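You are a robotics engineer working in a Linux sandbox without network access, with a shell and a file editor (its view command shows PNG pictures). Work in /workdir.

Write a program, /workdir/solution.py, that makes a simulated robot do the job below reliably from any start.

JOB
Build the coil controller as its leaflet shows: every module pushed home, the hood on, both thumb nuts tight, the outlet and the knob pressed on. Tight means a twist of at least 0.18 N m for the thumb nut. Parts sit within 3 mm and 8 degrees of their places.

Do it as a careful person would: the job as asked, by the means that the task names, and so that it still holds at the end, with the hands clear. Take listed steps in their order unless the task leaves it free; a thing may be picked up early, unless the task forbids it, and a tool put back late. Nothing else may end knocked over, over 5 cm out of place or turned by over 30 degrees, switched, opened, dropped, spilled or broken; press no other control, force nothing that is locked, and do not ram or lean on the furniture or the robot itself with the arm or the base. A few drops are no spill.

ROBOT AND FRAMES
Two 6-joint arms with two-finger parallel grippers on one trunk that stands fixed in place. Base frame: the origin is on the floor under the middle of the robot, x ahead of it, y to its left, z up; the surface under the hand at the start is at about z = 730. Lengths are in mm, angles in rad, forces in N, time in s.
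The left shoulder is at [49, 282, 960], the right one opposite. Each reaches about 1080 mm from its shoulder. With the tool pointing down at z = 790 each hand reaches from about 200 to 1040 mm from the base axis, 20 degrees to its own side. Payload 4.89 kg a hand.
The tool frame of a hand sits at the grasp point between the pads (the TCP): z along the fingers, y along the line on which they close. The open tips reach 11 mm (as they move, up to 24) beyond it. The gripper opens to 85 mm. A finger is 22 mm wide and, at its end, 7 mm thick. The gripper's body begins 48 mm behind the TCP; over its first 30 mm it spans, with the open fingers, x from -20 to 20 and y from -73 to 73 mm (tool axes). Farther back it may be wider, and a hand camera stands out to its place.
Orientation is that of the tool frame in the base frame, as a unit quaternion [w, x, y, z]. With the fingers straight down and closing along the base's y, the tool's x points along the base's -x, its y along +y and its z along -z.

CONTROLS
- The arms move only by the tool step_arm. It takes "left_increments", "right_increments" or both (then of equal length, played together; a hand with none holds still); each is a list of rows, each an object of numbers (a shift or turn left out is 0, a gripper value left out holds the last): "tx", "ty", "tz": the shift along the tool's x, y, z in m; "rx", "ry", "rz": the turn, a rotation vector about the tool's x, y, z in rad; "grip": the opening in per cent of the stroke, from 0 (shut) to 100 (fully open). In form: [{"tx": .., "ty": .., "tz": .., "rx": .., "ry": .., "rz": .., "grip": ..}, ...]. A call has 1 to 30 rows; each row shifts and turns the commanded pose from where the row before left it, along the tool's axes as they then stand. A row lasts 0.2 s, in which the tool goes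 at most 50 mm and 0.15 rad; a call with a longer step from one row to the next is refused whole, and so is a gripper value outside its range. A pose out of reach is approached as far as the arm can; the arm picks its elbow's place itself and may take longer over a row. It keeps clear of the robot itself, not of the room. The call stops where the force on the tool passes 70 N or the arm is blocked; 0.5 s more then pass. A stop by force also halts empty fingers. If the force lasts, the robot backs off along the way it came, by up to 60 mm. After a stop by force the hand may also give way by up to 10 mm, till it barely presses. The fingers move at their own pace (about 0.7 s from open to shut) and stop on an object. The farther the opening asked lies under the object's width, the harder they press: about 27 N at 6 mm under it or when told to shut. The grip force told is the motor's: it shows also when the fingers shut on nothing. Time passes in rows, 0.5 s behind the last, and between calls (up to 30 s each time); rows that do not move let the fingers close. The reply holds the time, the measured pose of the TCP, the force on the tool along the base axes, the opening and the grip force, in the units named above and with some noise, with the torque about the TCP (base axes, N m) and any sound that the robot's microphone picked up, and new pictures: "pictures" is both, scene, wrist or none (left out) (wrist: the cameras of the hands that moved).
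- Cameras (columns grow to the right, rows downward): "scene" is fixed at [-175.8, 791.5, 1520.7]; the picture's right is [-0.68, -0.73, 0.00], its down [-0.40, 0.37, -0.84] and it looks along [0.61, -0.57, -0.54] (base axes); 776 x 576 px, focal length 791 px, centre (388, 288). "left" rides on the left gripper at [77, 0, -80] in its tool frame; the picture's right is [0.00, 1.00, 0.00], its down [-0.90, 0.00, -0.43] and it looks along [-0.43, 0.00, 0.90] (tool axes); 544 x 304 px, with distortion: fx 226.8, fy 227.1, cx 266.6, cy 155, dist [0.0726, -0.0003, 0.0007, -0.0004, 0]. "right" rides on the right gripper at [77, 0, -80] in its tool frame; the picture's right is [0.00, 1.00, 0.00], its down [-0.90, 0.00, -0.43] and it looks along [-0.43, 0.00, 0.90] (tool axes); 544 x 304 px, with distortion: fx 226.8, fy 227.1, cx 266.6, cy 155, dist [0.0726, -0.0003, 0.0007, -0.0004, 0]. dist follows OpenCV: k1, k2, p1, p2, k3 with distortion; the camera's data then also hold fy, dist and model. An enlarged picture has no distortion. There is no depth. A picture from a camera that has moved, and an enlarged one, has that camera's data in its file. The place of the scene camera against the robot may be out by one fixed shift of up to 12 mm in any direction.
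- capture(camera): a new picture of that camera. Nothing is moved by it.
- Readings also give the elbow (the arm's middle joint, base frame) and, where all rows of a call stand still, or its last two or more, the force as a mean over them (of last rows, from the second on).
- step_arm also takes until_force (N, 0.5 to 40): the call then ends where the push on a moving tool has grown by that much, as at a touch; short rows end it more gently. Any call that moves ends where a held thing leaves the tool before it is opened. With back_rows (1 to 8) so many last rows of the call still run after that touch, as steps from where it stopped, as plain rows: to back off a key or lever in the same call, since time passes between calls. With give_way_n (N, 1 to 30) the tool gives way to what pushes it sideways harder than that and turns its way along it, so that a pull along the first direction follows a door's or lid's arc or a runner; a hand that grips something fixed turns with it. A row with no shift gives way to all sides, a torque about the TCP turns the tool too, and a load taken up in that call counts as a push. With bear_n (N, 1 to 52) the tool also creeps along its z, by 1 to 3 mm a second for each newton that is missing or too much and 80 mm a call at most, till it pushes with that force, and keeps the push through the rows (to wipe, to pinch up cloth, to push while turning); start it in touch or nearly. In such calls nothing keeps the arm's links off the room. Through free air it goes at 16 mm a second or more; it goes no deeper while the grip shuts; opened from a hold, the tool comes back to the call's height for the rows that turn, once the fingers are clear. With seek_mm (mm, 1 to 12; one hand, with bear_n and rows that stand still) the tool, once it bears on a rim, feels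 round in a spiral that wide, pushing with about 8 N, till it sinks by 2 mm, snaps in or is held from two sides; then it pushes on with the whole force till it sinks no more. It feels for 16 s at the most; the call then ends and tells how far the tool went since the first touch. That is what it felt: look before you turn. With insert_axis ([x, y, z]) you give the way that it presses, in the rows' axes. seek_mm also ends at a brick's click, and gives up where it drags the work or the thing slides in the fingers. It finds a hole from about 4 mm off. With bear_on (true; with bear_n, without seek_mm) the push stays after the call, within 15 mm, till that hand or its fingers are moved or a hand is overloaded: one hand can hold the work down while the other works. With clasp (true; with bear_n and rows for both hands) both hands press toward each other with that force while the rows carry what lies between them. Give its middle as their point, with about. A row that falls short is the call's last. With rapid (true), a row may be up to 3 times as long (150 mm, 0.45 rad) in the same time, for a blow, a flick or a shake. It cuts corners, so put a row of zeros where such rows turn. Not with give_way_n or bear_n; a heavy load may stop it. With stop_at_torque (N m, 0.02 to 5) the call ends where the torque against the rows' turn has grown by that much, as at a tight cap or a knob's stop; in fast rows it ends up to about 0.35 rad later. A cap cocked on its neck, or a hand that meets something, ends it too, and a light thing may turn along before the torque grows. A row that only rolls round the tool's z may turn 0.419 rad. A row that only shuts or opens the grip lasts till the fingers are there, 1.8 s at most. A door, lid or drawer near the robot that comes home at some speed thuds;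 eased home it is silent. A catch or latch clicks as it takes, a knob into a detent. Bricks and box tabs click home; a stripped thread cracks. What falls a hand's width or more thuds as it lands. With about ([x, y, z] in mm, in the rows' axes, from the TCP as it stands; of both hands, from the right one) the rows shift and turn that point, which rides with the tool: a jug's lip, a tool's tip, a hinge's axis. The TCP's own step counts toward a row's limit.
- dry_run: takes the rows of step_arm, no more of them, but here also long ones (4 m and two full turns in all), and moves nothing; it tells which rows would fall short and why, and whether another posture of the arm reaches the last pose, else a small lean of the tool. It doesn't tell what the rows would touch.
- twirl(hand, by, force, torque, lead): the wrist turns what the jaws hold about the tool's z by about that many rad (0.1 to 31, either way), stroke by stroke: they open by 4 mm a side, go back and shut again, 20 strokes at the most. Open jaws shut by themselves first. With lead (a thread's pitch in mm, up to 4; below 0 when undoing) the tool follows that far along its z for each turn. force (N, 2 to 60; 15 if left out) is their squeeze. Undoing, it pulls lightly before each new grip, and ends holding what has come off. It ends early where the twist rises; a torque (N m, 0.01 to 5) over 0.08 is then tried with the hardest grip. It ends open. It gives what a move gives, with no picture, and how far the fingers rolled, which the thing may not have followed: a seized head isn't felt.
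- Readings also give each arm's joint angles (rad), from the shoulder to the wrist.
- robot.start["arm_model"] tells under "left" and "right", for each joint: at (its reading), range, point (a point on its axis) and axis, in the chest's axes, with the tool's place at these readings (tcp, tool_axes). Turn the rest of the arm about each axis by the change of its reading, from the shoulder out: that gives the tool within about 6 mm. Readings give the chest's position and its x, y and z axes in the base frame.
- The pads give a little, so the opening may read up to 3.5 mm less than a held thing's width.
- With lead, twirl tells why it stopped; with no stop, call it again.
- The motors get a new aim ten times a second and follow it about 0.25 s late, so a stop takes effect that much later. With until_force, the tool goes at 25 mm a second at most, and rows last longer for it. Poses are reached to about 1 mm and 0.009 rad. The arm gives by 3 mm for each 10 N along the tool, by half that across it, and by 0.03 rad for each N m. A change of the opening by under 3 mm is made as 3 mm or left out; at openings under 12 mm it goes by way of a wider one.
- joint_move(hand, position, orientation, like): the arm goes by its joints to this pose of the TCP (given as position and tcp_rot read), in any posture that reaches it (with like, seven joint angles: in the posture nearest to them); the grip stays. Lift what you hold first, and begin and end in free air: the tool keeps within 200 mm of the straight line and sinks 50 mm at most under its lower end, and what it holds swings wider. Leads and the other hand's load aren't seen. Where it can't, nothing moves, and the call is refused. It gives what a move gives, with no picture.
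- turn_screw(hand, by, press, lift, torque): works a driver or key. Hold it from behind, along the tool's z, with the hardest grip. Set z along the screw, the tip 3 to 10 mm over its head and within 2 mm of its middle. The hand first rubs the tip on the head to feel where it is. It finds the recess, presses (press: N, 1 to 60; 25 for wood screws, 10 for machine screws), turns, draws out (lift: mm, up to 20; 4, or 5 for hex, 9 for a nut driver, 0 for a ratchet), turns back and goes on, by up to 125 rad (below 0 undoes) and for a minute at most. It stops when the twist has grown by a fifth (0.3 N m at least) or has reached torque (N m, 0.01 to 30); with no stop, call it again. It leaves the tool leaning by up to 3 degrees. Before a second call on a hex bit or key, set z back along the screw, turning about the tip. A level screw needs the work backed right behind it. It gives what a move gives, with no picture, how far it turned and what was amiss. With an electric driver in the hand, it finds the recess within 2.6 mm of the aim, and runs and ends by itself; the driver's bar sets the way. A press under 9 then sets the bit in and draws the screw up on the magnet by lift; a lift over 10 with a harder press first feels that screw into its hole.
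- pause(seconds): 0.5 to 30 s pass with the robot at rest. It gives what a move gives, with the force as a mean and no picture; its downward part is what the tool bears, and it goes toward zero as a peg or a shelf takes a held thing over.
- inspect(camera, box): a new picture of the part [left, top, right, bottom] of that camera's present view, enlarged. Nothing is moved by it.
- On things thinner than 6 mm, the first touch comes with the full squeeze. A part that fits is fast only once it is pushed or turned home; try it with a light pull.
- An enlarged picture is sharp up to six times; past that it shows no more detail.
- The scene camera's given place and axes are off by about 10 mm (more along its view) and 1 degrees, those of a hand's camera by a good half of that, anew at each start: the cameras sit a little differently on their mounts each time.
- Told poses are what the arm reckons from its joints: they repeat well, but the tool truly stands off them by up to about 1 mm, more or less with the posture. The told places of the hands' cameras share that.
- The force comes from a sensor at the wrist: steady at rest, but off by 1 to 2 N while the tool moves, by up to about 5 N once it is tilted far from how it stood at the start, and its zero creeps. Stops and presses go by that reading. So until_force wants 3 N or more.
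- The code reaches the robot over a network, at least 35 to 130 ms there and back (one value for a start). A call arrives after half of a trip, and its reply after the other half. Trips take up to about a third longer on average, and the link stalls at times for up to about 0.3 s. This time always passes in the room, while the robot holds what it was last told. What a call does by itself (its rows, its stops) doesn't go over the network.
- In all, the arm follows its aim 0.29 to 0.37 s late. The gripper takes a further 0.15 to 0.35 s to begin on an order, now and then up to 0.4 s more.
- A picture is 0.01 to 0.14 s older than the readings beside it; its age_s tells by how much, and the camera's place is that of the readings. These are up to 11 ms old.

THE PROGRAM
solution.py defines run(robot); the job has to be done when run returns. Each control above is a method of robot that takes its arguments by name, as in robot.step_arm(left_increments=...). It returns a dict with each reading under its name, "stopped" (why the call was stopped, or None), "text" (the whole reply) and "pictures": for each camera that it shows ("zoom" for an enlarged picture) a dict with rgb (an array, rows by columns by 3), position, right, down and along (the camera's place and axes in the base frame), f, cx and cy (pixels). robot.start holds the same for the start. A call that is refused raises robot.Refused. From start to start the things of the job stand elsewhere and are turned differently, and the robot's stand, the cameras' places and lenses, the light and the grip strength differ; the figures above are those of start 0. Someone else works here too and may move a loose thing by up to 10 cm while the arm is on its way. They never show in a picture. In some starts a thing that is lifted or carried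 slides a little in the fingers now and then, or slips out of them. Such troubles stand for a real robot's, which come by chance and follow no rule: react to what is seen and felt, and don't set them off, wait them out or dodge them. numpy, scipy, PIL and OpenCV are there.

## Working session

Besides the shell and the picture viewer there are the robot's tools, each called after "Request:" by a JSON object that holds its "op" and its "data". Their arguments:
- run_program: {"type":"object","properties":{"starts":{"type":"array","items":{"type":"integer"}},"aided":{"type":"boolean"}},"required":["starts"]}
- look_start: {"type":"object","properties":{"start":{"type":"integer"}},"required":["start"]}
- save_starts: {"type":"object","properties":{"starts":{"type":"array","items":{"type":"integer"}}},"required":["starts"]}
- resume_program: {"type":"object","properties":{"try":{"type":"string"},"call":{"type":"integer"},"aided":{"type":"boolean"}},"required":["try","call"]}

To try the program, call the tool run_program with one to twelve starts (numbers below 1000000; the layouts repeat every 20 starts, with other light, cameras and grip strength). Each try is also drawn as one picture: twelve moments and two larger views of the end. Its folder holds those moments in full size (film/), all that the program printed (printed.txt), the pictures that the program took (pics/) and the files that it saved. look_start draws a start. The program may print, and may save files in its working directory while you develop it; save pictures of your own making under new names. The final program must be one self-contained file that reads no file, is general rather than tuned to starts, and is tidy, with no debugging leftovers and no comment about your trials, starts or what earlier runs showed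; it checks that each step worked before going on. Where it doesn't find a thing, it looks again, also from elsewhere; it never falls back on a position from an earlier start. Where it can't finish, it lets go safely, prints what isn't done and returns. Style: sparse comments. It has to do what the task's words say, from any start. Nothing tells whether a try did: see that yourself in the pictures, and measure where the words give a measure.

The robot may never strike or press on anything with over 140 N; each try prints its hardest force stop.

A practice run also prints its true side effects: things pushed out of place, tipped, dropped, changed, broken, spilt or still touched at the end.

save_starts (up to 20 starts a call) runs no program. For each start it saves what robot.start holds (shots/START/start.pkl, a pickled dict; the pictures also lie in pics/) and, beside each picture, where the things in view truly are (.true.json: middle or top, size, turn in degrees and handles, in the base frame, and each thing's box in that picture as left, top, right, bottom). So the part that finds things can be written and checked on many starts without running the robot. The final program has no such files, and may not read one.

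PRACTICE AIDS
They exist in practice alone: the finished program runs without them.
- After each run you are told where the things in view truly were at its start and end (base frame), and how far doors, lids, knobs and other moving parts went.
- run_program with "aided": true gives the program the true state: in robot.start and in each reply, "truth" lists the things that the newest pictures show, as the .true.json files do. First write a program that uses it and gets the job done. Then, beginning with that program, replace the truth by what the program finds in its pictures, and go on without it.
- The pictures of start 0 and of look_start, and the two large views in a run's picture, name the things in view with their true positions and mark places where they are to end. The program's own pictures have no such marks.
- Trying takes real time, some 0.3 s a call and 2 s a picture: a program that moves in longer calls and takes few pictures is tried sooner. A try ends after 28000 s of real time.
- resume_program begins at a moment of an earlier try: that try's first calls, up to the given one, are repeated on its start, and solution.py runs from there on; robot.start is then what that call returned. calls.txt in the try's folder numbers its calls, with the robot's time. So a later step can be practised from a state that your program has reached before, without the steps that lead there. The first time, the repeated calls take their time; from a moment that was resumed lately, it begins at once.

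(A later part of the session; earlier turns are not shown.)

```bash
cd /workdir && cat src/h_job.py
```

```text
# ---------------------------------------------------------------- handling parts

def pick(cell, part, hand, grasp):
    kind = part.kind
    hand.travel(part.T @ grasp.tool @ shift(z=-50), grasp.opening)
    view, others = hand.shoot(part.place, 2 * kind.size[0] + 60), cell.near(part.place, part)
    T = fit(kind.shape, part.T, [view], (2, 1.2, 0.7, 0.5), (1, 1, 1, 0.01, 0.01, 0.01), others=others)
    moved, part.T = norm((T - part.T)[:3, 3]), None
    keep(f'pick {kind.name}', [view], kind.shape, T, others)  #dbg
    note('pick', kind.name, moved, support(kind.shape, T, [view], others), likeness(kind, T, [view], others))  #dbg
    if moved > 3 or not is_there(kind, T, [view], others):
        raise Failed(f'the {kind.name} is no longer where it was')
    goal = T @ grasp.tool
    if not hand.feel(goal, 5):
        note('touched', twist(inv(goal) @ hand.T))  #dbg
        if hand.miss(goal) > 3:
            hand.play([goal @ shift(z=-50)], step=15)
            raise Failed(f'the fingers met something at the {kind.name}')
        hand.play([hand.T @ shift(z=-1)], still=1)
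    hand.take(part, T, grasp)
    note('took', hand.gap, twist(inv(goal) @ hand.T))  #dbg
    hand.held, part.origin = inv(grasp.tool), goal


def put_down(cell, hand):
    """Sets the load on a free spot of the table; the hood goes back to where it came from."""
    part = hand.load
    if part.kind is HOOD:
        goal = part.origin
    else:
        goal = pose(R=rot(attitude(hand.T[:3, :3])[1] * Z) @ DOWN)
        goal = shift(z=TABLE + 0.5 - apply(goal, hand.points('corners'))[:, 2].min()) @ goal
        cloud = cell.cloud()[::5, :2]
        spots = grid(np.arange(400, cell.chassis[0, 3] + 61, 20), hand.T[1, 3] + np.arange(-240, 241, 20))
        spots = spots[(hand.side * spots[:, 1] > -80) & (np.abs(spots[:, 1]) < 560)]
        room = np.array([np.linalg.norm(cloud - p, axis=1).min() for p in spots])
        score = np.minimum(room, 85) - 0.1 * np.linalg.norm(spots - hand.T[:2, 3], axis=1)
        goal = shift(*spots[np.argmax(score)]) @ goal
    hand.travel(shift(z=14) @ goal)
    hand.feel(shift(z=-0.5) @ goal, 4, 3)
    part.place, part.moves = part.kind.centre(hand.T @ hand.held), part.moves + 1
    hand.let_go()


def sight(cell, hand, views, others=()):
    """Measures how the load sits in the hand."""
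    kind = hand.load.kind
    T = remeasure(kind, hand.T @ hand.held, hand.T, views, others)
    keep(f'sight {kind.name}', views, kind.shape, T, others)  #dbg
    note('sight', kind.name, twist(inv(hand.T) @ T @ inv(hand.held)), np.array([support(kind.shape, T, [v], others) for v in views]))  #dbg
    if support(kind.shape, T, views, others) < 0.35:
        raise Failed(f'the {kind.name} does not sit in the fingers as it should')
    hand.held = inv(hand.T) @ T


def meeting(cell, giver, theirs):
    """A pose of the load in front of the robot at which the other hand reaches it, too."""
    mine, cloud = inv(giver.held), cell.cloud()
    local = frame(mine[:3, 2] + theirs[:3, 2] - 0.02 * mine[:3, 0], mine[:3, 2] - theirs[:3, 2])
    for up, yaw, x in itertools.product((15, 70, 130), (0, 0.4, -0.4, 0.8, -0.8), (450, 540, 390)):
        T = pose((x, 0, TRAVEL + up), frame(-Z, rot(yaw * Z) @ (-giver.side * Y)) @ local.T)
        T = T @ shift(*-giver.load.kind.middle)
        tools = ((giver, T @ mine), (giver.other, T @ theirs), (giver.other, T @ theirs @ shift(z=-80)))
        if all(hand.arm.reaches(tool) and hand.clearance(tool, cloud) > 22 for hand, tool in tools):
            return T
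    raise Failed('the hands cannot meet')


def hand_over(cell, giver):
    part, taker = giver.load, giver.other
    options = list(top_grasps(cell, part, taker))

    def choose(options):
        grasp = partner(options, giver.solid, inv(giver.held))[1]
        if grasp is None:
            raise Failed(f'the {part.kind.name} leaves no room for the other hand')
        return grasp

    grasp = choose(options)
    T = meeting(cell, giver, grasp.tool)
    giver.travel(T @ inv(giver.held))
    taker.travel(T @ grasp.tool @ shift(z=-60), 50, beside=True)
    views = [hand.shoot(part.kind.centre(T), 110) for hand in (giver, taker)]
    views[0].blockers, views[1].blockers = [(taker.solid, taker.T)], [(giver.solid, giver.T)]
    sight(cell, giver, views)
    T = giver.T @ giver.held
    grasp = choose([(cost + norm(twist(inv(taker.T) @ T @ g.tool)[3:]), g) for cost, g in options])
    goal = T @ grasp.tool
    taker.play([goal @ shift(z=-60), goal @ shift(z=-grasp.depth - 8)], step=15, grip=grasp.opening, still=2)
    if not taker.feel(goal, 4, 3):
        note('touched', twist(inv(goal) @ taker.T))  #dbg
        if taker.miss(goal) > grasp.depth - 7:
            taker.play([goal @ shift(z=-60)], step=15)
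            raise Failed('the hands got in each other\'s way')
    taker.take(part, T, grasp)
    note('taken over', taker.gap, grasp.depth, twist(inv(goal) @ taker.T), taker.force)  #dbg
    giver.let_go()
    giver.play([shift(y=70 * giver.side, z=30) @ giver.T], step=30)


# ---------------------------------------------------------------- fitting parts

def watch(cell, hand, part, T, width):
    """Views of the part at T from this hand and from the other, and whether they could be tied to the chassis."""
    watcher, big = hand.other, part.kind is HOOD
    place, width = (T[:3, 3] + cell.seat(part)[:3, 3]) / 2 + (22 if big else 6) * Z, 400 if big else width
    views = [hand.shoot(place, width), watcher.look(place, width, 380 if big else 320, 1.05, 2.4 * watcher.side, True)]
    views[0].blockers, views[1].blockers = [(watcher.solid, watcher.T)], [(hand.solid, hand.T)]
    tied = anchor(cell, views, part, [(part.kind.shape, T)])
    if not tied: keep('lost anchor', views, cell.assembly, cell.chassis, [(part.kind.shape, T)])  #dbg
    return views, tied


def above(cell, hand, height):
    """The tool's pose that holds the load so high over its seat."""
    part = hand.load
    spin = best_seat(cell, part, hand, inv(hand.held), hand.width)[1]
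    if spin is None:
        raise Failed(f'the {part.kind.name} cannot be fitted as it is held')
    return cell.seat(part) @ shift(z=height) @ spin @ inv(hand.held)


def line_up(cell, hand):
    """Brings the load to just above where it begins to engage."""
    part, height = hand.load, 24
    for _ in range(6):
        goal = above(cell, hand, part.lead + height)
        if hand.miss(goal) > 45:
            hand.travel(goal)
        elif not hand.feel(goal, 6):
            raise Failed(f'the {part.kind.name} met something above its seat')
        views, tied = watch(cell, hand, part, hand.T @ hand.held, 100 + 2.5 * height)
        if not tied:
            hand.play([shift(z=40) @ hand.raised(hand.T)], step=20)
            find_chassis(cell, hand.other)
            height = 24
            continue
        sight(cell, hand, views, [(cell.assembly, cell.chassis)])
        goal = above(cell, hand, part.lead + height)
        if height < 24 and hand.miss(goal) < 2.5:
            hand.settle(goal, 0.4)
            return
        if hand.miss(goal) > 3 and hand.miss(goal) < 45:
            hand.feel(goal, 6)
        height = 4 if hand.miss(goal) < 45 else 24
    raise Failed(f'the {part.kind.name} could not be lined up')


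def press(cell, hand, seek):
    """Pushes the load home, and tells whether it went."""
    part, cell.heard = hand.load, ''
    for force in (14, 26, 38):
        feeling = {'seek_mm': 2.5} if seek and force == 14 else {}
        hand.play([], still=10, bear_n=force, insert_axis=[float(v) for v in -hand.T[2, :3]], **feeling)
        left = (hand.T @ hand.held - cell.seat(part))[2, 3]
        note('bear', force, left, hand.force)  #dbg
        if 'snap' in cell.heard or part.kind is HOOD and left < 1.5:
            return True
        if left > part.lead - 1.5 and force > 20:
            break
    return left < 2


def screw(cell, hand):
    """Runs the nut down, then tries whether it really withstands the twist."""
    part, lowest = hand.load, above(cell, hand, -1)[2, 3]
    hand.load = None
    for _ in range(7):
        reply = cell.call('twirl', hand=hand.name, by=20, force=15, torque=TIGHT, lead=PITCH)
        note('twirl', hand.T[2, 3] - lowest - 1, hand.gap, reply.get('stopped'))  #dbg
        if hand.T[2, 3] < lowest:
            hand.play([shift(z=lowest + 1 - hand.T[2, 3]) @ hand.T], still=1)
        if reply['stopped']:
            hand.grip(0)
            start = hand.T
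            part.fast = not hand.play([start @ turn(0.03 * k * Z) for k in range(1, 16)], stop_at_torque=0.85 * TIGHT)
            note('twist test', part.fast, twist(inv(start) @ hand.T), hand.gap, _CALLS[-1][2][hand.name + '_moment'])  #dbg
            hand.grip(hand.width + 8)
            if part.fast:
                return
    raise Failed('the thumb nut does not tighten')


def is_on_seat(cell, part, T, height):
    d = inv(cell.seat(part)) @ T
    along = 1 if part.kind.is_round else d[0, 0] if part.kind is HOOD else abs(d[0, 0])
    return norm(d[:2, 3]) < 2.7 and -3 < d[2, 3] < height and d[2, 2] > 0.994 and along > 0.99


def is_home(cell, part, hand):
    """Looks at the part that the hand has just let go of."""
    kind, seat = part.kind, cell.seat(part)
    views = watch(cell, hand, part, seat, 140)[0]
    others, found = [(cell.assembly, cell.chassis)], []
    for z in (0, 3, 6, part.lead):
        T = fit(kind.shape, seat @ shift(z=z), views, (2, 1.5, 1, 0.6), (2, 2, 3, 0.05, 0.05, 0.05), others=others)
        found.append((gain(kind.shape, T, views, others), T))
    T = best(found)[0][1]
    keep(f'home {kind.name}', views, kind.shape, T, others)  #dbg
    note('home', kind.name, twist(inv(cell.seat(part)) @ T), np.array([support(kind.shape, T, [v], others) for v in views]))  #dbg
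    if support(kind.shape, T, views, others) > 0.38 and is_on_seat(cell, part, T, 1.8):
        return True
    find_chassis(cell, hand)
    return False


def attempt(cell, part):
    """One go at a part; tells whether it is in its place after it."""
    if part.T is None:
        find(cell, part)
    if is_on_seat(cell, part, part.T, 1.2) and part.fast:
        return True
    engaged = is_on_seat(cell, part, part.T, part.lead - 2)
    hand, grasp, then = choose_grasp(cell, part)
    pick(cell, part, hand, grasp)
    if not engaged:
        part.fast = False
        hand.play([shift(z=20) @ hand.T], step=7)
    if then == 'move':
        put_down(cell, hand)
        return False
    if then == 'pass':
        hand_over(cell, hand)
        hand = hand.other
    part.place = part.kind.centre(cell.seat(part))
    for go in range(3):
        if go or not engaged:
            line_up(cell, hand)
            hand.feel(above(cell, hand, 0), 4, 2)
            note('contact', twist(inv(above(cell, hand, 0)) @ hand.T))  #dbg
        if part.kind is NUT:
            screw(cell, hand)
            break
        part.fast = press(cell, hand, go == 2)
        if part.fast:
            break
        hand.play([above(cell, hand, part.lead + 6)], step=5, still=1)
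    else:
        raise Failed(f'the {part.kind.name} does not go in')
    hand.let_go(hand.width + 8)
    return is_home(cell, part, hand)


def free_hands(cell):
    for hand in cell.hands:
        if not hand.load:
            hand.play([hand.raised(hand.T)], step=20)
    for hand in cell.hands:
        if hand.load:
            put_down(cell, hand)


def build(cell):
    for part in cell.parts:
        for _ in range(12):
            try:
                free_hands(cell)
                part.fitted = attempt(cell, part)
            except Lost:
                raise
            except Failed as trouble:
                print(f'Trying again: {trouble}.')
                note('TROUBLE', trouble)  #dbg
                part.T = None
            if part.fitted:
                break
        else:
            raise Failed(f'the {part.kind.name} could not be fitted')
        note('FITTED', part.kind.name)  #dbg
        part.T, cell.assembly = None, cell.assembly.joined(part.kind.shape, part.seat, part.kind is HOOD)


def run(robot):
    cell = Cell(robot)
    try:
        take_stock(cell, get_bearings(cell))
        build(cell)
    except Failed as trouble:
        print(f'Stopped: {trouble}.')
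    for step in (functools.partial(free_hands, cell), cell.left.park, cell.right.park):
        try:
            step()
        except Failed as trouble:
            print(f'While clearing away: {trouble}.')
    left = [part.kind.name for part in cell.parts if not part.fitted]
    print('Not done: ' + ', '.join(left) + '.' if left else 'The coil controller is built.')
```

```bash
cd /workdir && cat src/g_grasps.py src/e_cell.py
```

```text
# ---------------------------------------------------------------- choosing grasps

class Grasp:
    """A way to hold a part: tool is the tool's pose in the part's axes, depth how far the tips reach over it."""

    def __init__(self, width, across, along, tips, depth, spare, cost):
        self.width, self.least, self.opening, self.depth = width, width - 4.5, width + spare, depth
        self.tool = pose(tips - tip(width) * along, frame(along, across))
        self.cost = cost + 0.15 * (9 - spare)
        self.solid = gripper(round(self.opening), round(width))


def from_top(kind, asides=(0,)):
    turns = circle(np.pi / (12 if kind.is_round else 2))
    for a, depth, aside, spare in itertools.product(turns, (16, 12, 10), asides, (9, 5)):
        across = rot(a * Z) @ Y
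        middle, size = (DISPLAY_AT, DISPLAY) if kind is HOOD else ((0, 0), kind.size[:2])
        width = size[0] if kind.is_round else np.abs(across[:2]) @ size
        if depth <= kind.height - 3:
            cost = 0.12 * (16 - depth) + 0.6 * abs(across[0]) + 0.02 * (across[1] < 0)
            tips = vec(*middle, kind.height - depth) + aside * np.cross(across, Z)
            yield Grasp(width, across, -Z, tips, depth, spare, cost + 0.1 * abs(aside))


def from_side(kind, T, heights):
    """Grasps of a lying or upturned part, with the middle of the pads at these heights on it."""
    down = -T[2, :3]
    level = heading(down) + np.pi / 2
    turns = (0, np.pi / 2) if not kind.is_round else circle(0.4, np.pi) if down[2] > 0.8 else level + vec(0, -0.3, 0.3)
    for a in turns:
        across = rot(a * Z) @ X
        inward = np.cross(across, Z)
        inward = inward * np.sign(inward @ down + 1e-6)
        width, thick = (kind.size[0] if kind.is_round else np.abs(v) @ kind.size for v in (across, inward))
        for pitch, beyond, z, sign, spare in itertools.product((0, -0.35, 0.35, 0.97, 1.57), (10, 8, 5.5, 4, 2.5),
                                                               heights, (1, -1), (9, 5)):
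            along = np.cos(pitch) * inward + np.sin(pitch) * Z
            cost = 0.2 * (10 - beyond) + 0.03 * abs(kind.height / 2 - z) + 0.5 * (sign * np.cross(across, along)[2] > 0)
            yield Grasp(width, sign * across, along, z * Z + beyond * along, thick / 2 + beyond, spare,
                        cost + 2 * (abs(pitch) == 0.35) + 2 * (beyond < 3 and thick < 21))


def askew(kind, T):
    """Grasps across one end of a lying part that turn it a little as they shut."""
    for grasp in from_side(kind, T, (-2, kind.height + 1, kind.height + 4)):
        if grasp.opening > grasp.width + 6:
            for a in (-0.5, -0.28, 0.28, 0.5):
                skewed = copy.copy(grasp)
                grip = apply(grasp.tool, tip(grasp.width) * Z)
                end = np.clip(grip[2], 4, kind.height - 4) * Z
                skewed.tool = shift(*end) @ turn(a * grasp.tool[:3, 2]) @ shift(*-end) @ grasp.tool
                skewed.cost += 1 + 4 * abs(a)
                yield skewed


def by_ends(kind, T):
    """Grasps that only serve to take a lying part out of a tight spot."""
    down = -T[2, :3] * (1, 1, 0) + 1e-6
    along = unit(down if kind.is_round else down * (np.abs(down) == np.abs(down).max()))
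    for beyond, aside, sign, spare in itertools.product((8, 5.5, 4, 2.5), (0, -3, 3, -6, 6, -8, 8), (1, -1), (9, 5)):
        tips = (kind.height - kind.below) / 2 * Z + beyond * along + aside * np.cross(Z, along)
        grasp = Grasp(kind.height + kind.below, sign * Z, along, tips, 12 + beyond, spare,
                      1 + 0.2 * (10 - beyond) + 0.15 * abs(aside))
        grasp.least -= kind.below
        yield grasp


def tight(room):
    return np.inf if room < 0.8 else max(0.0, 3.0 - room) * 2


def cheapest(options, extra):
    """The option with the least sum of its own cost and an extra one that is dear to work out."""
    choice = np.inf, None
    for cost, option in sorted(options, key=lambda item: item[0]):
        if cost >= choice[0]:
            break
        choice = min(choice, (cost + extra(option), option), key=lambda item: item[0])
    return choice


def best_seat(cell, part, hand, tool, width):
    """Of the turns in which the part fits, the one that leaves most room for a hand that holds it so: cost and pose."""
    kind, cloud = part.kind, apply(cell.chassis, cell.assembly.surface)
    turns = [0] if kind.labelled or kind is HOOD else vec(0, np.pi)
    if kind.is_round and kind is not CAPACITOR:
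        turns = turns - heading(tool[:, 0])

    def cramped(P):
        return tight(cell.clearance(gripper(round(width + 7), round(width)), cell.seat(part) @ P @ tool, cloud))
    poses = [turn(a * Z) for a in turns]
    return cheapest([(0.3 * (hand.side * (cell.chassis @ P @ tool)[1, 0] < 0), P) for P in poses], cramped)


def top_grasps(cell, part, hand):
    """The grasps with which this hand can fit the part, with their costs."""
    seats = {}
    for grasp in from_top(part.kind):
        key = (grasp.tool.round(2).tobytes() if part.kind is CAPACITOR or not part.kind.is_round else grasp.depth)
        if key not in seats:
            seats[key] = best_seat(cell, part, hand, grasp.tool, grasp.width)[0]
        if np.isfinite(seats[key]):
            yield grasp.cost + seats[key], grasp


def partner(options, solid, tool):
    """The best of these grasps beside a hand that already holds the part with that tool pose."""
    points = apply(tool, solid.surface)
    points = points[np.linalg.norm(points, axis=1) < 150]
    return cheapest(options, lambda grasp: tight(grasp.solid.distance(apply(inv(grasp.tool), points)).min()))


def choose_grasp(cell, part):
    """The hand, its grasp, and what follows: 'fit' at once, 'pass' to the other hand, or 'move' to a free place."""
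    kind, T = part.kind, part.T
    cloud = cell.cloud(part)
    cloud = cloud[np.linalg.norm(cloud - T[:3, 3], axis=1) < 260]
    first = cell.hand_for(T[:3, 3])

    def trouble(option):
        hand, grasp, then = option
        tool = T @ grasp.tool
        cost = 0.0
        for back in (0, 12, 30):
            cost = max(cost, tight(cell.clearance(grasp.solid, tool @ shift(z=-back), cloud, TABLE - 0.8)))
            if cost == np.inf:
                return cost
        if not (hand.arm.reaches(tool) and hand.arm.reaches(shift(z=110) @ tool)):
            return np.inf
        return cost + (partner(tops[hand.other], grasp.solid, grasp.tool)[0] if then == 'pass' else 0)

    tops = {hand: list(top_grasps(cell, part, hand)) for hand in cell.hands}
    for hand in (first, first.other):
        options = [(cost, grasp, 'fit') for cost, grasp in tops[hand]]
        if kind is not HOOD:
            low, middle = max(kind.height - 25, -1), kind.height / 2
            options += [(grasp.cost + 3, grasp, 'pass') for grasp in from_side(kind, T, (low, middle))]
            options += [(grasp.cost + 8 + 3 * part.moves, grasp, 'move') for grasp in (
                *from_side(kind, T, (-2, middle, kind.height - 3, kind.height + 3)), *from_top(kind, (0, -5, 5)),
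                *by_ends(kind, T), *askew(kind, T))]
        leans = [angle(T[:3, :3] @ grasp.tool[:3, 2], -Z) for _, grasp, _ in options]
        cost, choice = cheapest([(cost + lean, (hand, grasp, then))
                                 for (cost, grasp, then), lean in zip(options, leans) if lean < 0.85], trouble)
        if choice:
            note('grasp', kind.name, hand.name, choice[2], cost, choice[1].tool, choice[1].opening)  #dbg
            return choice
    raise Failed(f'the fingers find no room at the {kind.name}')
# ---------------------------------------------------------------- the work place

class Part:
    """A loose part: T is its pose while that is known, place is where to look for it first."""

    def __init__(self, kind, seat, lead):
        self.kind, self.seat, self.lead = kind, seat, lead
        self.T, self.place, self.origin, self.moves = None, None, None, 0
        self.fast, self.fitted = False, False


class Cell:
    """The robot and what is known of the things round it."""

    def __init__(self, robot):
        self.robot = robot
        self.left, self.right = self.hands = Hand(self, 'left', 1), Hand(self, 'right', -1)
        self.left.other, self.right.other = self.right, self.left
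        self.parts = [Part(*step) for step in PLAN]
        self.assembly, self.chassis, self.leaflet, self.trays = chassis_close_up(), None, None, {}
        self.heard = ''

    def call(self, control, **arguments):
        try:
            reply = getattr(self.robot, control)(**arguments)
        except self.robot.Refused as error:
            raise Failed(f'{control} was refused: {error}')
        self.heard += reply['text']
        for hand in self.hands:
            hand.read(reply)
        for hand in self.hands:
            if hand.load and (hand.gap < hand.width / 2 or 'left the' in (reply.get('stopped') or '') and hand.gap < hand.width - 2):
                part, hand.load = hand.load, None
                part.place = part.kind.centre(hand.T @ hand.held)
                raise Failed(f'the {part.kind.name} slipped out of the {hand.name} hand')
        return reply

    def solids(self, without=None):
        found = [] if self.chassis is None else [(self.assembly, self.chassis)]
        found += [(part.kind.shape, part.T) for part in self.parts if part.T is not None and part is not without]
        return found + list(self.trays.items())

    def near(self, place, without=None):
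        """The things that may hide a part of something at this place."""
        return [(shape, T) for shape, T in self.solids(without) if shape.distance(apply(inv(T), place[None]))[0] < 70]

    def cloud(self, without=None):
        return np.concatenate([np.zeros((0, 3))] + [apply(T, shape.surface) for shape, T in self.solids(without)])

    def ground(self, place, without):
        """The point under this place on which a thing would rest."""
        cloud = self.cloud(without)
        return vec(*place[:2], max([TABLE, *cloud[np.linalg.norm((cloud - place)[:, :2], axis=1) < 4, 2]]))

    def clearance(self, shape, T, cloud, table=TABLE):
        """The least distance of a shape from the table, the leaflet and these points."""
        corners = apply(T, shape.corners)
        least = corners[:, 2].min() - table
        if self.leaflet is not None:
            least = min(least, LEAFLET.distance(apply(inv(self.leaflet), corners)).min())
        near = cloud[((cloud > corners.min(0) - 25) & (cloud < corners.max(0) + 25)).all(1)]
        return min(least, shape.distance(apply(inv(T), near)).min()) if len(near) else least

    def hand_for(self, place):
        return self.left if place[1] > self.chassis[1, 3] - 20 else self.right

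    def seat(self, part):
        return self.chassis @ shift(*part.seat)
```

```bash
cd /workdir && cat src/d_hand.py src/f_search.py
```

```text
# ---------------------------------------------------------------- arms and hands

DOWN = np.diag((-1.0, 1.0, -1.0))
TRAVEL = TABLE + 112
OPEN = 85.0


class Failed(Exception):
    """A step did not work."""


class Lost(Failed):
    """Trying again would not help."""


def attitude(R):
    """The tool's lean from straight down, as a rotation vector, and its turn about the vertical."""
    axis = np.cross(-Z, R[:, 2])
    lean = axis * angle(-Z, R[:, 2]) / max(norm(axis), 1e-9)
    return lean, heading((rot(-lean) @ R @ DOWN)[:, 0])


def sweep(A, B, laps=0):
    """Poses from A to B, a row apart, that lean evenly and roll the short way round or by laps more."""
    (lean, roll), (lean2, roll2) = attitude(A[:3, :3]), attitude(B[:3, :3])
    by, way = wrap(roll2 - roll) + 2 * np.pi * laps, B[:3, 3] - A[:3, 3]
    n = int(max(1, np.ceil(norm(way) / 40), np.ceil(np.hypot(by, norm(lean2 - lean)) / 0.12)))
    return [pose(A[:3, 3] + t * way, rot(lean + t * (lean2 - lean)) @ rot((roll + t * by) * Z) @ DOWN)
            for t in np.arange(1, n + 1) / n]


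class Arm:
    """Tool poses from joint angles and back."""

    def __init__(self, model, chest, angles, tool):
        self.used = [k for k, (low, high) in enumerate(model['range']) if high > low]
        self.at, self.points, self.axes, self.range = (np.array(model[key])[self.used]
                                                       for key in ('at', 'point', 'axis', 'range'))
        self.chest, self.tool = chest, np.eye(4)
        self.rest = np.array(angles)[self.used]
        self.tool = inv(self.forward(self.rest)[0]) @ tool

    def forward(self, angles):
        T, points, axes = self.chest, [], []
        for q, point, axis in zip(angles - self.at, self.points, self.axes):
            points.append(apply(T, point))
            axes.append(T[:3, :3] @ axis)
            R = rot(q * axis)
            T = T @ pose(point - R @ point, R)
        T = T @ self.tool
        return T, np.c_[np.cross(axes, T[:3, 3] - points) / 300, axes].T

    def solve(self, goal, angles):
        for _ in range(25):
            T, J = self.forward(angles)
            miss = np.r_[(goal[:3, 3] - T[:3, 3]) / 300, rotvec(goal[:3, :3] @ T[:3, :3].T)]
            if norm(miss) < 0.002:
                return angles
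            step = np.linalg.solve(J.T @ J + 1e-4 * np.eye(6), J.T @ miss)
            angles = angles + step * min(1, 0.5 / norm(step))
        return None

    def allows(self, angles, margin):
        return (angles is not None and (angles > self.range[:, 0] + margin).all() and angles[2] > 4 * margin
                and (angles < self.range[:, 1] - margin).all() and np.sin(angles[4]) > 4 * margin)

    def reaches(self, goal):
        angles = self.rest.copy()
        for sign in (1, -1):
            angles[5] = self.rest[5] + sign * attitude(goal[:3, :3])[1]
            if self.forward(angles)[0][:3, 0] @ rot(attitude(goal[:3, :3])[1] * Z) @ -X > 0.99:
                break
        angles = self.solve(goal, angles)
        return angles is not None and self.allows(np.r_[angles[:5], wrap(angles[5])], 0.09)

    def follows(self, way, angles):
        for T in way:
            angles = self.solve(T, angles)
            if not self.allows(angles, 0.02):
                return False
        return True


class Hand:
    def __init__(self, cell, name, side):
        start = cell.robot.start
        self.cell, self.name, self.side = cell, name, side
        self.mount, self.bias, self.other = MOUNT, np.zeros(3), None
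        self.load, self.held, self.width = None, None, 0.0
        self.lens, self.balance = start['pictures'][name], np.ones(3, np.float32)
        self.read(start)
        chest = pose(start['chest position'], np.array(start['chest axes']).T)
        self.arm = Arm(start['arm_model'][name], chest, self.angles, self.T)
        self.home = pose((380, side * 400, TABLE + 260), DOWN)

    def read(self, reply):
        def reading(key):
            return np.array(reply[f'{self.name}_{key}'], float)
        if f'{self.name}_position' in reply:
            self.T = pose(reading('position') + self.bias, Rotation.from_quat(np.roll(reading('tcp_rot'), -1)).as_matrix())
            self.angles, self.force, self.gap = reading('joint angles'), reading('force'), float(reading('finger_gap'))

    def play(self, way, step=45.0, grip=None, still=0, **options):
        """Runs the tool through these poses, and tells whether nothing stopped it."""
        rows, A = [], self.T
        for B in way:
            d = twist(inv(A) @ B)
            n = int(max(1, np.ceil(norm(d[:3]) / step), np.ceil(norm(d[3:]) / 0.145)))
            for k in range(n):
                d = twist(inv(between(A, B, k / n)) @ between(A, B, (k + 1) / n)) / (1000, 1000, 1000, 1, 1, 1)
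                rows.append(dict(zip(('tx', 'ty', 'tz', 'rx', 'ry', 'rz'), map(float, d))))
            A = B
        rows += [{'tx': 0.0} for _ in range(still)]
        if grip is not None:
            rows[0]['grip'] = float(np.clip(grip / OPEN * 100, 0, 100))
        for k in range(0, len(rows), 30):
            if self.cell.call('step_arm', **{f'{self.name}_increments': rows[k:k + 30]}, **options)['stopped']:
                return False
        return True

    def miss(self, goal):
        d = twist(inv(self.T) @ goal)
        return max(norm(d[:3]), 70 * norm(d[3:]))

    def settle(self, goal, within=0.5):
        for _ in range(3):
            if self.miss(goal) > within:
                self.play([goal], step=10, still=2)

    def feel(self, goal, force=6.0, step=5.0):
        """Goes slowly toward the goal, and tells whether it got there without a touch."""
        return self.play([goal], step=step, until_force=force)

    def grip(self, gap):
        self.play([], grip=gap, still=3)

    def take(self, part, T, grasp):
        """Shuts on the part, which is at T."""
        self.grip(0)
        if not grasp.least < self.gap < grasp.width + 3:
            self.let_go(grasp.opening)
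            raise Failed(f'the {self.name} hand missed the {part.kind.name}')
        self.load, self.held, self.width = part, inv(self.T) @ T, self.gap

    def let_go(self, opening=None):
        self.load = None
        self.grip(opening or self.gap + 8)
        self.play([self.T @ shift(z=-45)], step=15)

    @property
    def solid(self):
        return gripper(round(self.gap))

    def points(self, which):
        """The corners or the surface of the hand and its load, in the tool's axes."""
        points = getattr(self.solid, which)
        return np.r_[points, apply(self.held, getattr(self.load.kind.shape, which))] if self.load else points

    def clearance(self, T, cloud):
        """The least distance between the room and this hand with its load."""
        room = self.cell.clearance(self.solid, T, cloud)
        return min(room, self.cell.clearance(self.load.kind.shape, T @ self.held, cloud)) if self.load else room

    def obstacles(self, beside):
        cloud = self.cell.cloud()
        return np.r_[cloud, apply(self.other.T, self.other.points('surface')[::3])] if beside else cloud

    def raised(self, T):
        return shift(z=max(0.0, TRAVEL - apply(T, self.points('corners'))[:, 2].min())) @ T

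    def route(self, goal, beside):
        cloud = self.obstacles(beside)
        A, B = self.raised(self.T), self.raised(goal)
        least = min(12.0, self.clearance(A, cloud) - 1, self.clearance(B, cloud) - 1)
        for back, out, up in ((0, 0, 0), (0, 0, 50), (90, 0, 0), (0, 110, 0), (90, 110, 60), (200, 0, 60)):
            aside = shift(-back, self.side * out, up)
            corners = [A, aside @ A, aside @ B, B]
            for laps in (0, 1, -1):
                way = [T for k in range(3) for T in sweep(corners[k], corners[k + 1], laps * (k == 1))
                       if k == 1 or back or out or up]
                if self.arm.follows(way + [goal], self.angles[self.arm.used]):
                    if all(self.clearance(T, cloud) > least for T in way):
                        return [A] + way
        raise Failed(f'the {self.name} hand finds no way')

    def travel(self, goal, grip=None, beside=False):
        """Up, across and gently down to the goal; the other hand makes room unless they are to work side by side."""
        if not beside and self.other.is_near([self.T, goal]):
            self.other.park()
        if self.miss(goal) > 30:
            way = self.route(goal, beside)
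            if not ((self.miss(way[0]) < 3 or self.play(way[:1], step=25)) and self.play(way[1:], grip=grip, still=1)):
                raise Failed(f'the {self.name} hand was stopped on its way')
            if self.miss(way[-1]) > 12:
                raise Failed(f'the {self.name} hand fell short')
        elif grip is not None and abs(grip - self.gap) > 3:
            self.grip(grip)
        if self.miss(goal) > 3 and not self.feel(goal, 10, 10):
            self.play([shift(z=20) @ self.T], step=10)
            raise Failed(f'the {self.name} hand met something')

    def is_near(self, way):
        mine = apply(self.T, ((0, 0, 0), (0, 0, -240)))
        theirs = np.concatenate([apply(T, ((0, 0, 0), (0, 0, -240))) for T in way])
        return self.side * mine[:, 1].mean() < (self.side * theirs[:, 1]).max() + 290

    def park(self):
        if self.miss(self.home) > 30:
            self.travel(self.home, beside=True)

    def shoot(self, target, width):
        """An enlarged picture around the target, so many millimetres wide."""
        q = apply(inv(self.T @ self.mount), target)
        size = vec(*self.lens['rgb'].shape[1::-1])
        u = q[:2] / max(q[2], 1.0)
        u = u * (1 + self.lens['dist'][0] * min(u @ u, 2)) * self.lens['f'] + (self.lens['cx'], self.lens['cy'])
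        half = size / 2 * np.clip(width / max(q[2], 1.0) * self.lens['f'] / size[0], 1 / 6, 1)
        u = np.clip(u, half, size - half)
        box = [int(round(v)) for v in (*(u - half), *(u + half))]
        pic = self.cell.call('inspect', camera=self.name, box=box)['pictures']['zoom']
        tool = pose(self.T[:3, 3] - self.bias, frame(pic['along'], pic['down']) @ MOUNT[:3, :3].T)
        return View(pic['rgb'], pic['f'], vec(pic['cx'], pic['cy']), tool, self, self.gap)

    def stand(self, target, distance, slant, bearing):
        """The tool's pose from which the camera looks at the target, so far from straight down and from that side."""
        out = rot(bearing * Z) @ X
        along = -np.sin(slant) * out - np.cos(slant) * Z
        return pose(target - distance * along, frame(along, np.sin(slant) * Z - np.cos(slant) * out)) @ inv(MOUNT)

    def look(self, target, width, distance, slant=0.0, bearing=None, beside=False):
        bearing = -self.side * np.pi / 2 if bearing is None else bearing
        cloud = self.obstacles(beside)
        for more, by in itertools.product((0, 50, 110), (0, 0.5, -0.5, 1.1, -1.1, np.pi, 1.6, -1.6)):
            T = self.stand(target, distance + more, slant, bearing + by)
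            if self.arm.reaches(T) and self.clearance(T, cloud) > 20:
                self.travel(T, None if self.load else OPEN, beside)
                return self.shoot(target, width)
        raise Failed(f'the {self.name} camera cannot get there')
# ---------------------------------------------------------------- looking for things

def overview(hand, place):
    view = hand.look(place, 2000, 500)
    pixels = view.smooth.reshape(-1, 3)
    light = pixels.mean(1)
    low, high = np.percentile(light, (50, 95))
    table = (light > low) & (light < high)
    hand.balance = (1 / np.median(pixels[table] / light[table, None], 0)).astype(np.float32)
    return view


def spot(shape, views):
    """Rough poses of the chassis in views from high above, the likeliest first."""
    found = []
    for view in views:
        start = shift(*view.at_height(view.size / 2, TABLE))
        rough = best([x for a in circle(0.07) for x in snaps(shape, start @ turn(a * Z), view, 2000, 1)], 12)
        found += best([x for _, T in rough for x in snaps(shape, T, view, 16, 1)])
    return [T for _, T in best(found, 2)]


def calibrate(hand, T):
    """Looks at the chassis from all round to learn how the camera sits; gives the chassis, if it is one."""
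    place, side = T[:3, 3] + 20 * Z, hand.side * np.pi / 2
    views = [hand.look(place, 260, distance, slant, bearing)
             for distance, slant, bearing in ((250, 0, -side), (250, 0.7, np.pi), (290, 0.35, side), (250, 0.2, np.pi))]
    T = solve_mount(CHASSIS, T, views)
    note('calibrated', hand.name, T, support(CHASSIS, T, views))  #dbg
    if support(CHASSIS, T, views) > 0.7:
        return T
    hand.mount = MOUNT
    return None


def get_bearings(cell):
    """Finds the chassis and the leaflet, and brings both hands to agree on where the chassis is."""
    for x, y in ((640, 170), (640, 60), (540, 260), (720, 120)):
        views = [overview(hand, vec(x, hand.side * y, TABLE)) for hand in cell.hands]
        for T in spot(CHASSIS, views):
            cell.leaflet = find_leaflet(views, T[:3, 3])[1]
            first = calibrate(cell.left, T)
            second = None if first is None else calibrate(cell.right, first)
            if second is not None and norm((first - second)[:3, 3]) < 8:
                cell.chassis = pose((*(first + second)[:2, 3] / 2, TABLE), rot(heading((first + second)[:, 0]) * Z))
                for hand, seen in zip(cell.hands, (first, second)):
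                    hand.bias = (cell.chassis - seen)[:3, 3]
                    hand.T = shift(*hand.bias) @ hand.T
                cell.leaflet = find_leaflet(views, cell.chassis[:3, 3])[1]
                return views
    raise Failed('the chassis is not to be seen')


def anchor(cell, views, part, others):
    """Measures the chassis anew and shifts each view to agree with it at the part's seat; tells whether it is there."""
    T = fit(cell.assembly, cell.chassis, views, (4, 2.5, 1.5, 1), (4, 4, 0.01, 1e-4, 1e-4, 0.015), others=others)
    local = cell.assembly.around(part.seat, 200 if part.kind is HOOD else 36)
    poses = [fit(local, T, [view], (1.5, 1, 0.6, 0.4), (0.7, 0.7, 0.7, 1e-4, 1e-4, 1e-4), others=others) for view in views]
    scores = [support(local, P, [view], others) for P, view in zip(poses, views)]
    note('anchor', twist(inv(cell.chassis) @ T), [(P - T)[:3, 3] for P in poses], np.array(scores), support(cell.assembly, T, views, others, slack=0.8))  #dbg
    if max(scores) < 0.3 or support(cell.assembly, T, views, others, slack=0.8) < 0.33:
        return False
    cell.chassis = T
    for view, P, score in zip(views, poses, scores):
        if score > 0.3:
            view.tool = shift(*(T - P)[:3, 3]) @ view.tool
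    return True


def find_chassis(cell, hand):
    """Looks for the chassis again after it has been moved."""
    for dx, dy in ((0, 0), (-60, 70), (-60, -70)):
        view = hand.look(cell.chassis[:3, 3] + (dx, dy, 0), 520, 440)
        found = [x for a in circle(0.05) for x in snaps(cell.assembly, cell.chassis @ turn(a * Z), view, 200, 2)]
        T = fit(cell.assembly, best(found)[0][1], [view], (6, 4, 2.5, 1.5, 1), (9, 9, 0.01, 1e-4, 1e-4, 0.1))
        note('chassis again', T, support(cell.assembly, T, [view]))  #dbg
        if support(cell.assembly, T, [view]) > 0.45:
            cell.chassis = T
            return
    raise Failed('the chassis is not to be seen')


def tile(cell, place):
    return cell.hand_for(place).look(vec(*place[:2], TABLE + 10), 400, 420)


def sightings(cell, part, views, everywhere):
    """Places that look like this part, the likeliest first."""
    kind, found = part.kind, []
    known = [(LEAFLET, cell.leaflet)] + [(p.kind.shape, p.T) for p in cell.parts if p.T is not None]
    if everywhere:
        known += [(p.kind.shape, cell.seat(p)) for p in cell.parts if p.fitted and p.kind is not HOOD]
    else:
        known += [(cell.assembly, cell.chassis)]
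    for view in views:
        view.cover(known)
        if kind.hue and kind is not HOOD:
            seeds = view.blobs(kind.hue, 25, TABLE + 20)[:4]
        else:
            rests = [P for P in kind.rests(1) if everywhere or P[2, 2] > -0.5]
            seeds = [kind.centre(T) for _, T in scan(kind.shape, rests, view, 1 if kind is HOOD else 2, 3)]
        for seed in seeds:
            place = cell.ground(view.at_height(view.project(seed), cell.ground(seed, part)[2] + kind.height / 2), part)
            others = cell.near(place, part)
            for _, T in guesses(kind, place, view, others, 18, 3):
                T = fit(kind.shape, T, [view], (2, 1.5, 1), (3, 3, 3, 0.1, 0.1, 0.1), others=others)
                edges, colour = support(kind.shape, T, [view], others), likeness(kind, T, [view], others)
                if colour > 0.12 and edges > (0.2 if kind.hue else 0.45):
                    whole = view.shows(apply(T, kind.shape.corners)).mean()
                    found.append(((edges + colour) * likely(kind, T) * whole, kind.centre(T)))
        view.forget()
    places = []
    for _, place in best(found, 60):
        if all(norm((place - other)[:2]) > 20 for other in places):
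            places.append(place)
    note('sightings', kind.name, [p.round() for p in places[:4]])  #dbg
    return places[:4]


def examine(cell, part, place):
    """Measures the part from close by, and tells whether it is there."""
    kind, hand = part.kind, cell.hand_for(place)
    width, distance = (330, 300) if kind is HOOD else (140, 250)
    place = cell.ground(place, part)
    others = cell.near(place, part)
    views = [hand.look(place + kind.height / 2 * Z, width, distance)]
    starts = guesses(kind, place, views[0], others, 24, 8)
    if starts[0][0] < 0.3 or max(likeness(kind, T, views, others) for _, T in starts) < 0.1:
        note('not there', kind.name, place, starts[0][0])  #dbg
        return False
    views.append(hand.look(kind.centre(starts[0][1]), 0.87 * width, distance - 45, 0.5, np.pi))
    T = measure(kind, starts, views, others)
    keep(f'examine {kind.name}', views, kind.shape, T, others)  #dbg
    note('examine', kind.name, T, np.array([support(kind.shape, T, [v], others) for v in views]), likeness(kind, T, views, others), likely(kind, T))  #dbg
    known = [(p.kind, cell.seat(p) if p.fitted else p.T) for p in cell.parts if p is not part and p.kind is not HOOD]
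    taken = any(P is not None and other.shape.distance(apply(inv(P), [kind.centre(T)]))[0] < 1 for other, P in known)
    if taken and kind is not HOOD or not is_there(kind, T, views, others):
        return False
    if kind.is_round and T[2, 2] > 0.95:
        # Pins that stand hidden in the block lie along its length.
        along = cell.trays.get(BLOCK, cell.chassis)[:3, 0]
        along = along * np.sign(along @ cell.chassis[:3, 0] + 1e-6)
        T = T @ turn(heading(T[:3, :3].T @ along) * Z)
    part.T, part.place = T, kind.centre(T)
    return True


def search(cell, part, views, everywhere):
    for place in sightings(cell, part, views, everywhere):
        try:
            if examine(cell, part, place):
                return True
        except Failed:
            note('examine failed', _tb.format_exc()[-200:])  #dbg
            continue
    return False


def take_stock(cell, overviews):
    """Finds the block, the mat and every loose part that is in plain view."""
    tiles = {hand: [tile(cell, cell.chassis[:3, 3] + (x, hand.side * y, 0))
                    for x, y in ((-90, 110), (-90, 240), (-90, 370), (120, 370), (120, 240), (120, 110))]
             for hand in cell.hands}
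    for view in overviews:
        view.cover([(LEAFLET, cell.leaflet), (CHASSIS, cell.chassis)])
    for shape in (BLOCK, MAT):
        score, T = find_flat(shape, overviews, np.pi)
        T = fit(shape, T, tiles[cell.hand_for(T[:3, 3])], (4, 2.5, 1.5, 1), (9, 9, 0.1, 1e-3, 1e-3, 0.1))
        note('tray', score, T)  #dbg
        if score > 0.5:
            cell.trays[shape] = T
    for kind in (HOOD, RELAY, FUSE, CARD, CAPACITOR, PROBE, NUT, POWER, HEAT_SINK, KNOB, OUTLET):
        for part in cell.parts:
            if part.kind is kind:
                part.place = cell.trays.get(MAT if part.seat[2] != SOCKET_TOP else BLOCK, cell.chassis)[:3, 3]
                search(cell, part, overviews if kind is HOOD else tiles[cell.hand_for(part.place)], False)


def find(cell, part):
    """Looks where the part was last, then farther and farther afield."""
    if examine(cell, part, part.place):
        return
    places = np.r_[[part.place], part.place + grid(np.arange(-480, 481, 240), np.arange(-780, 781, 130), [0])]
    places = places[(np.abs(places[:, 0] - 630) < 330) & (np.abs(places[:, 1]) < 600)]
    for k in np.argsort(np.linalg.norm((places - part.place) * (0.7, 1, 0), axis=1))[1:]:
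        try:
            view = overview(cell.hand_for(places[k]), places[k]) if part.kind is HOOD else tile(cell, places[k])
        except Failed:
            continue
        if search(cell, part, [view], True):
            return
    raise Lost(f'the {part.kind.name} is not to be seen')
```

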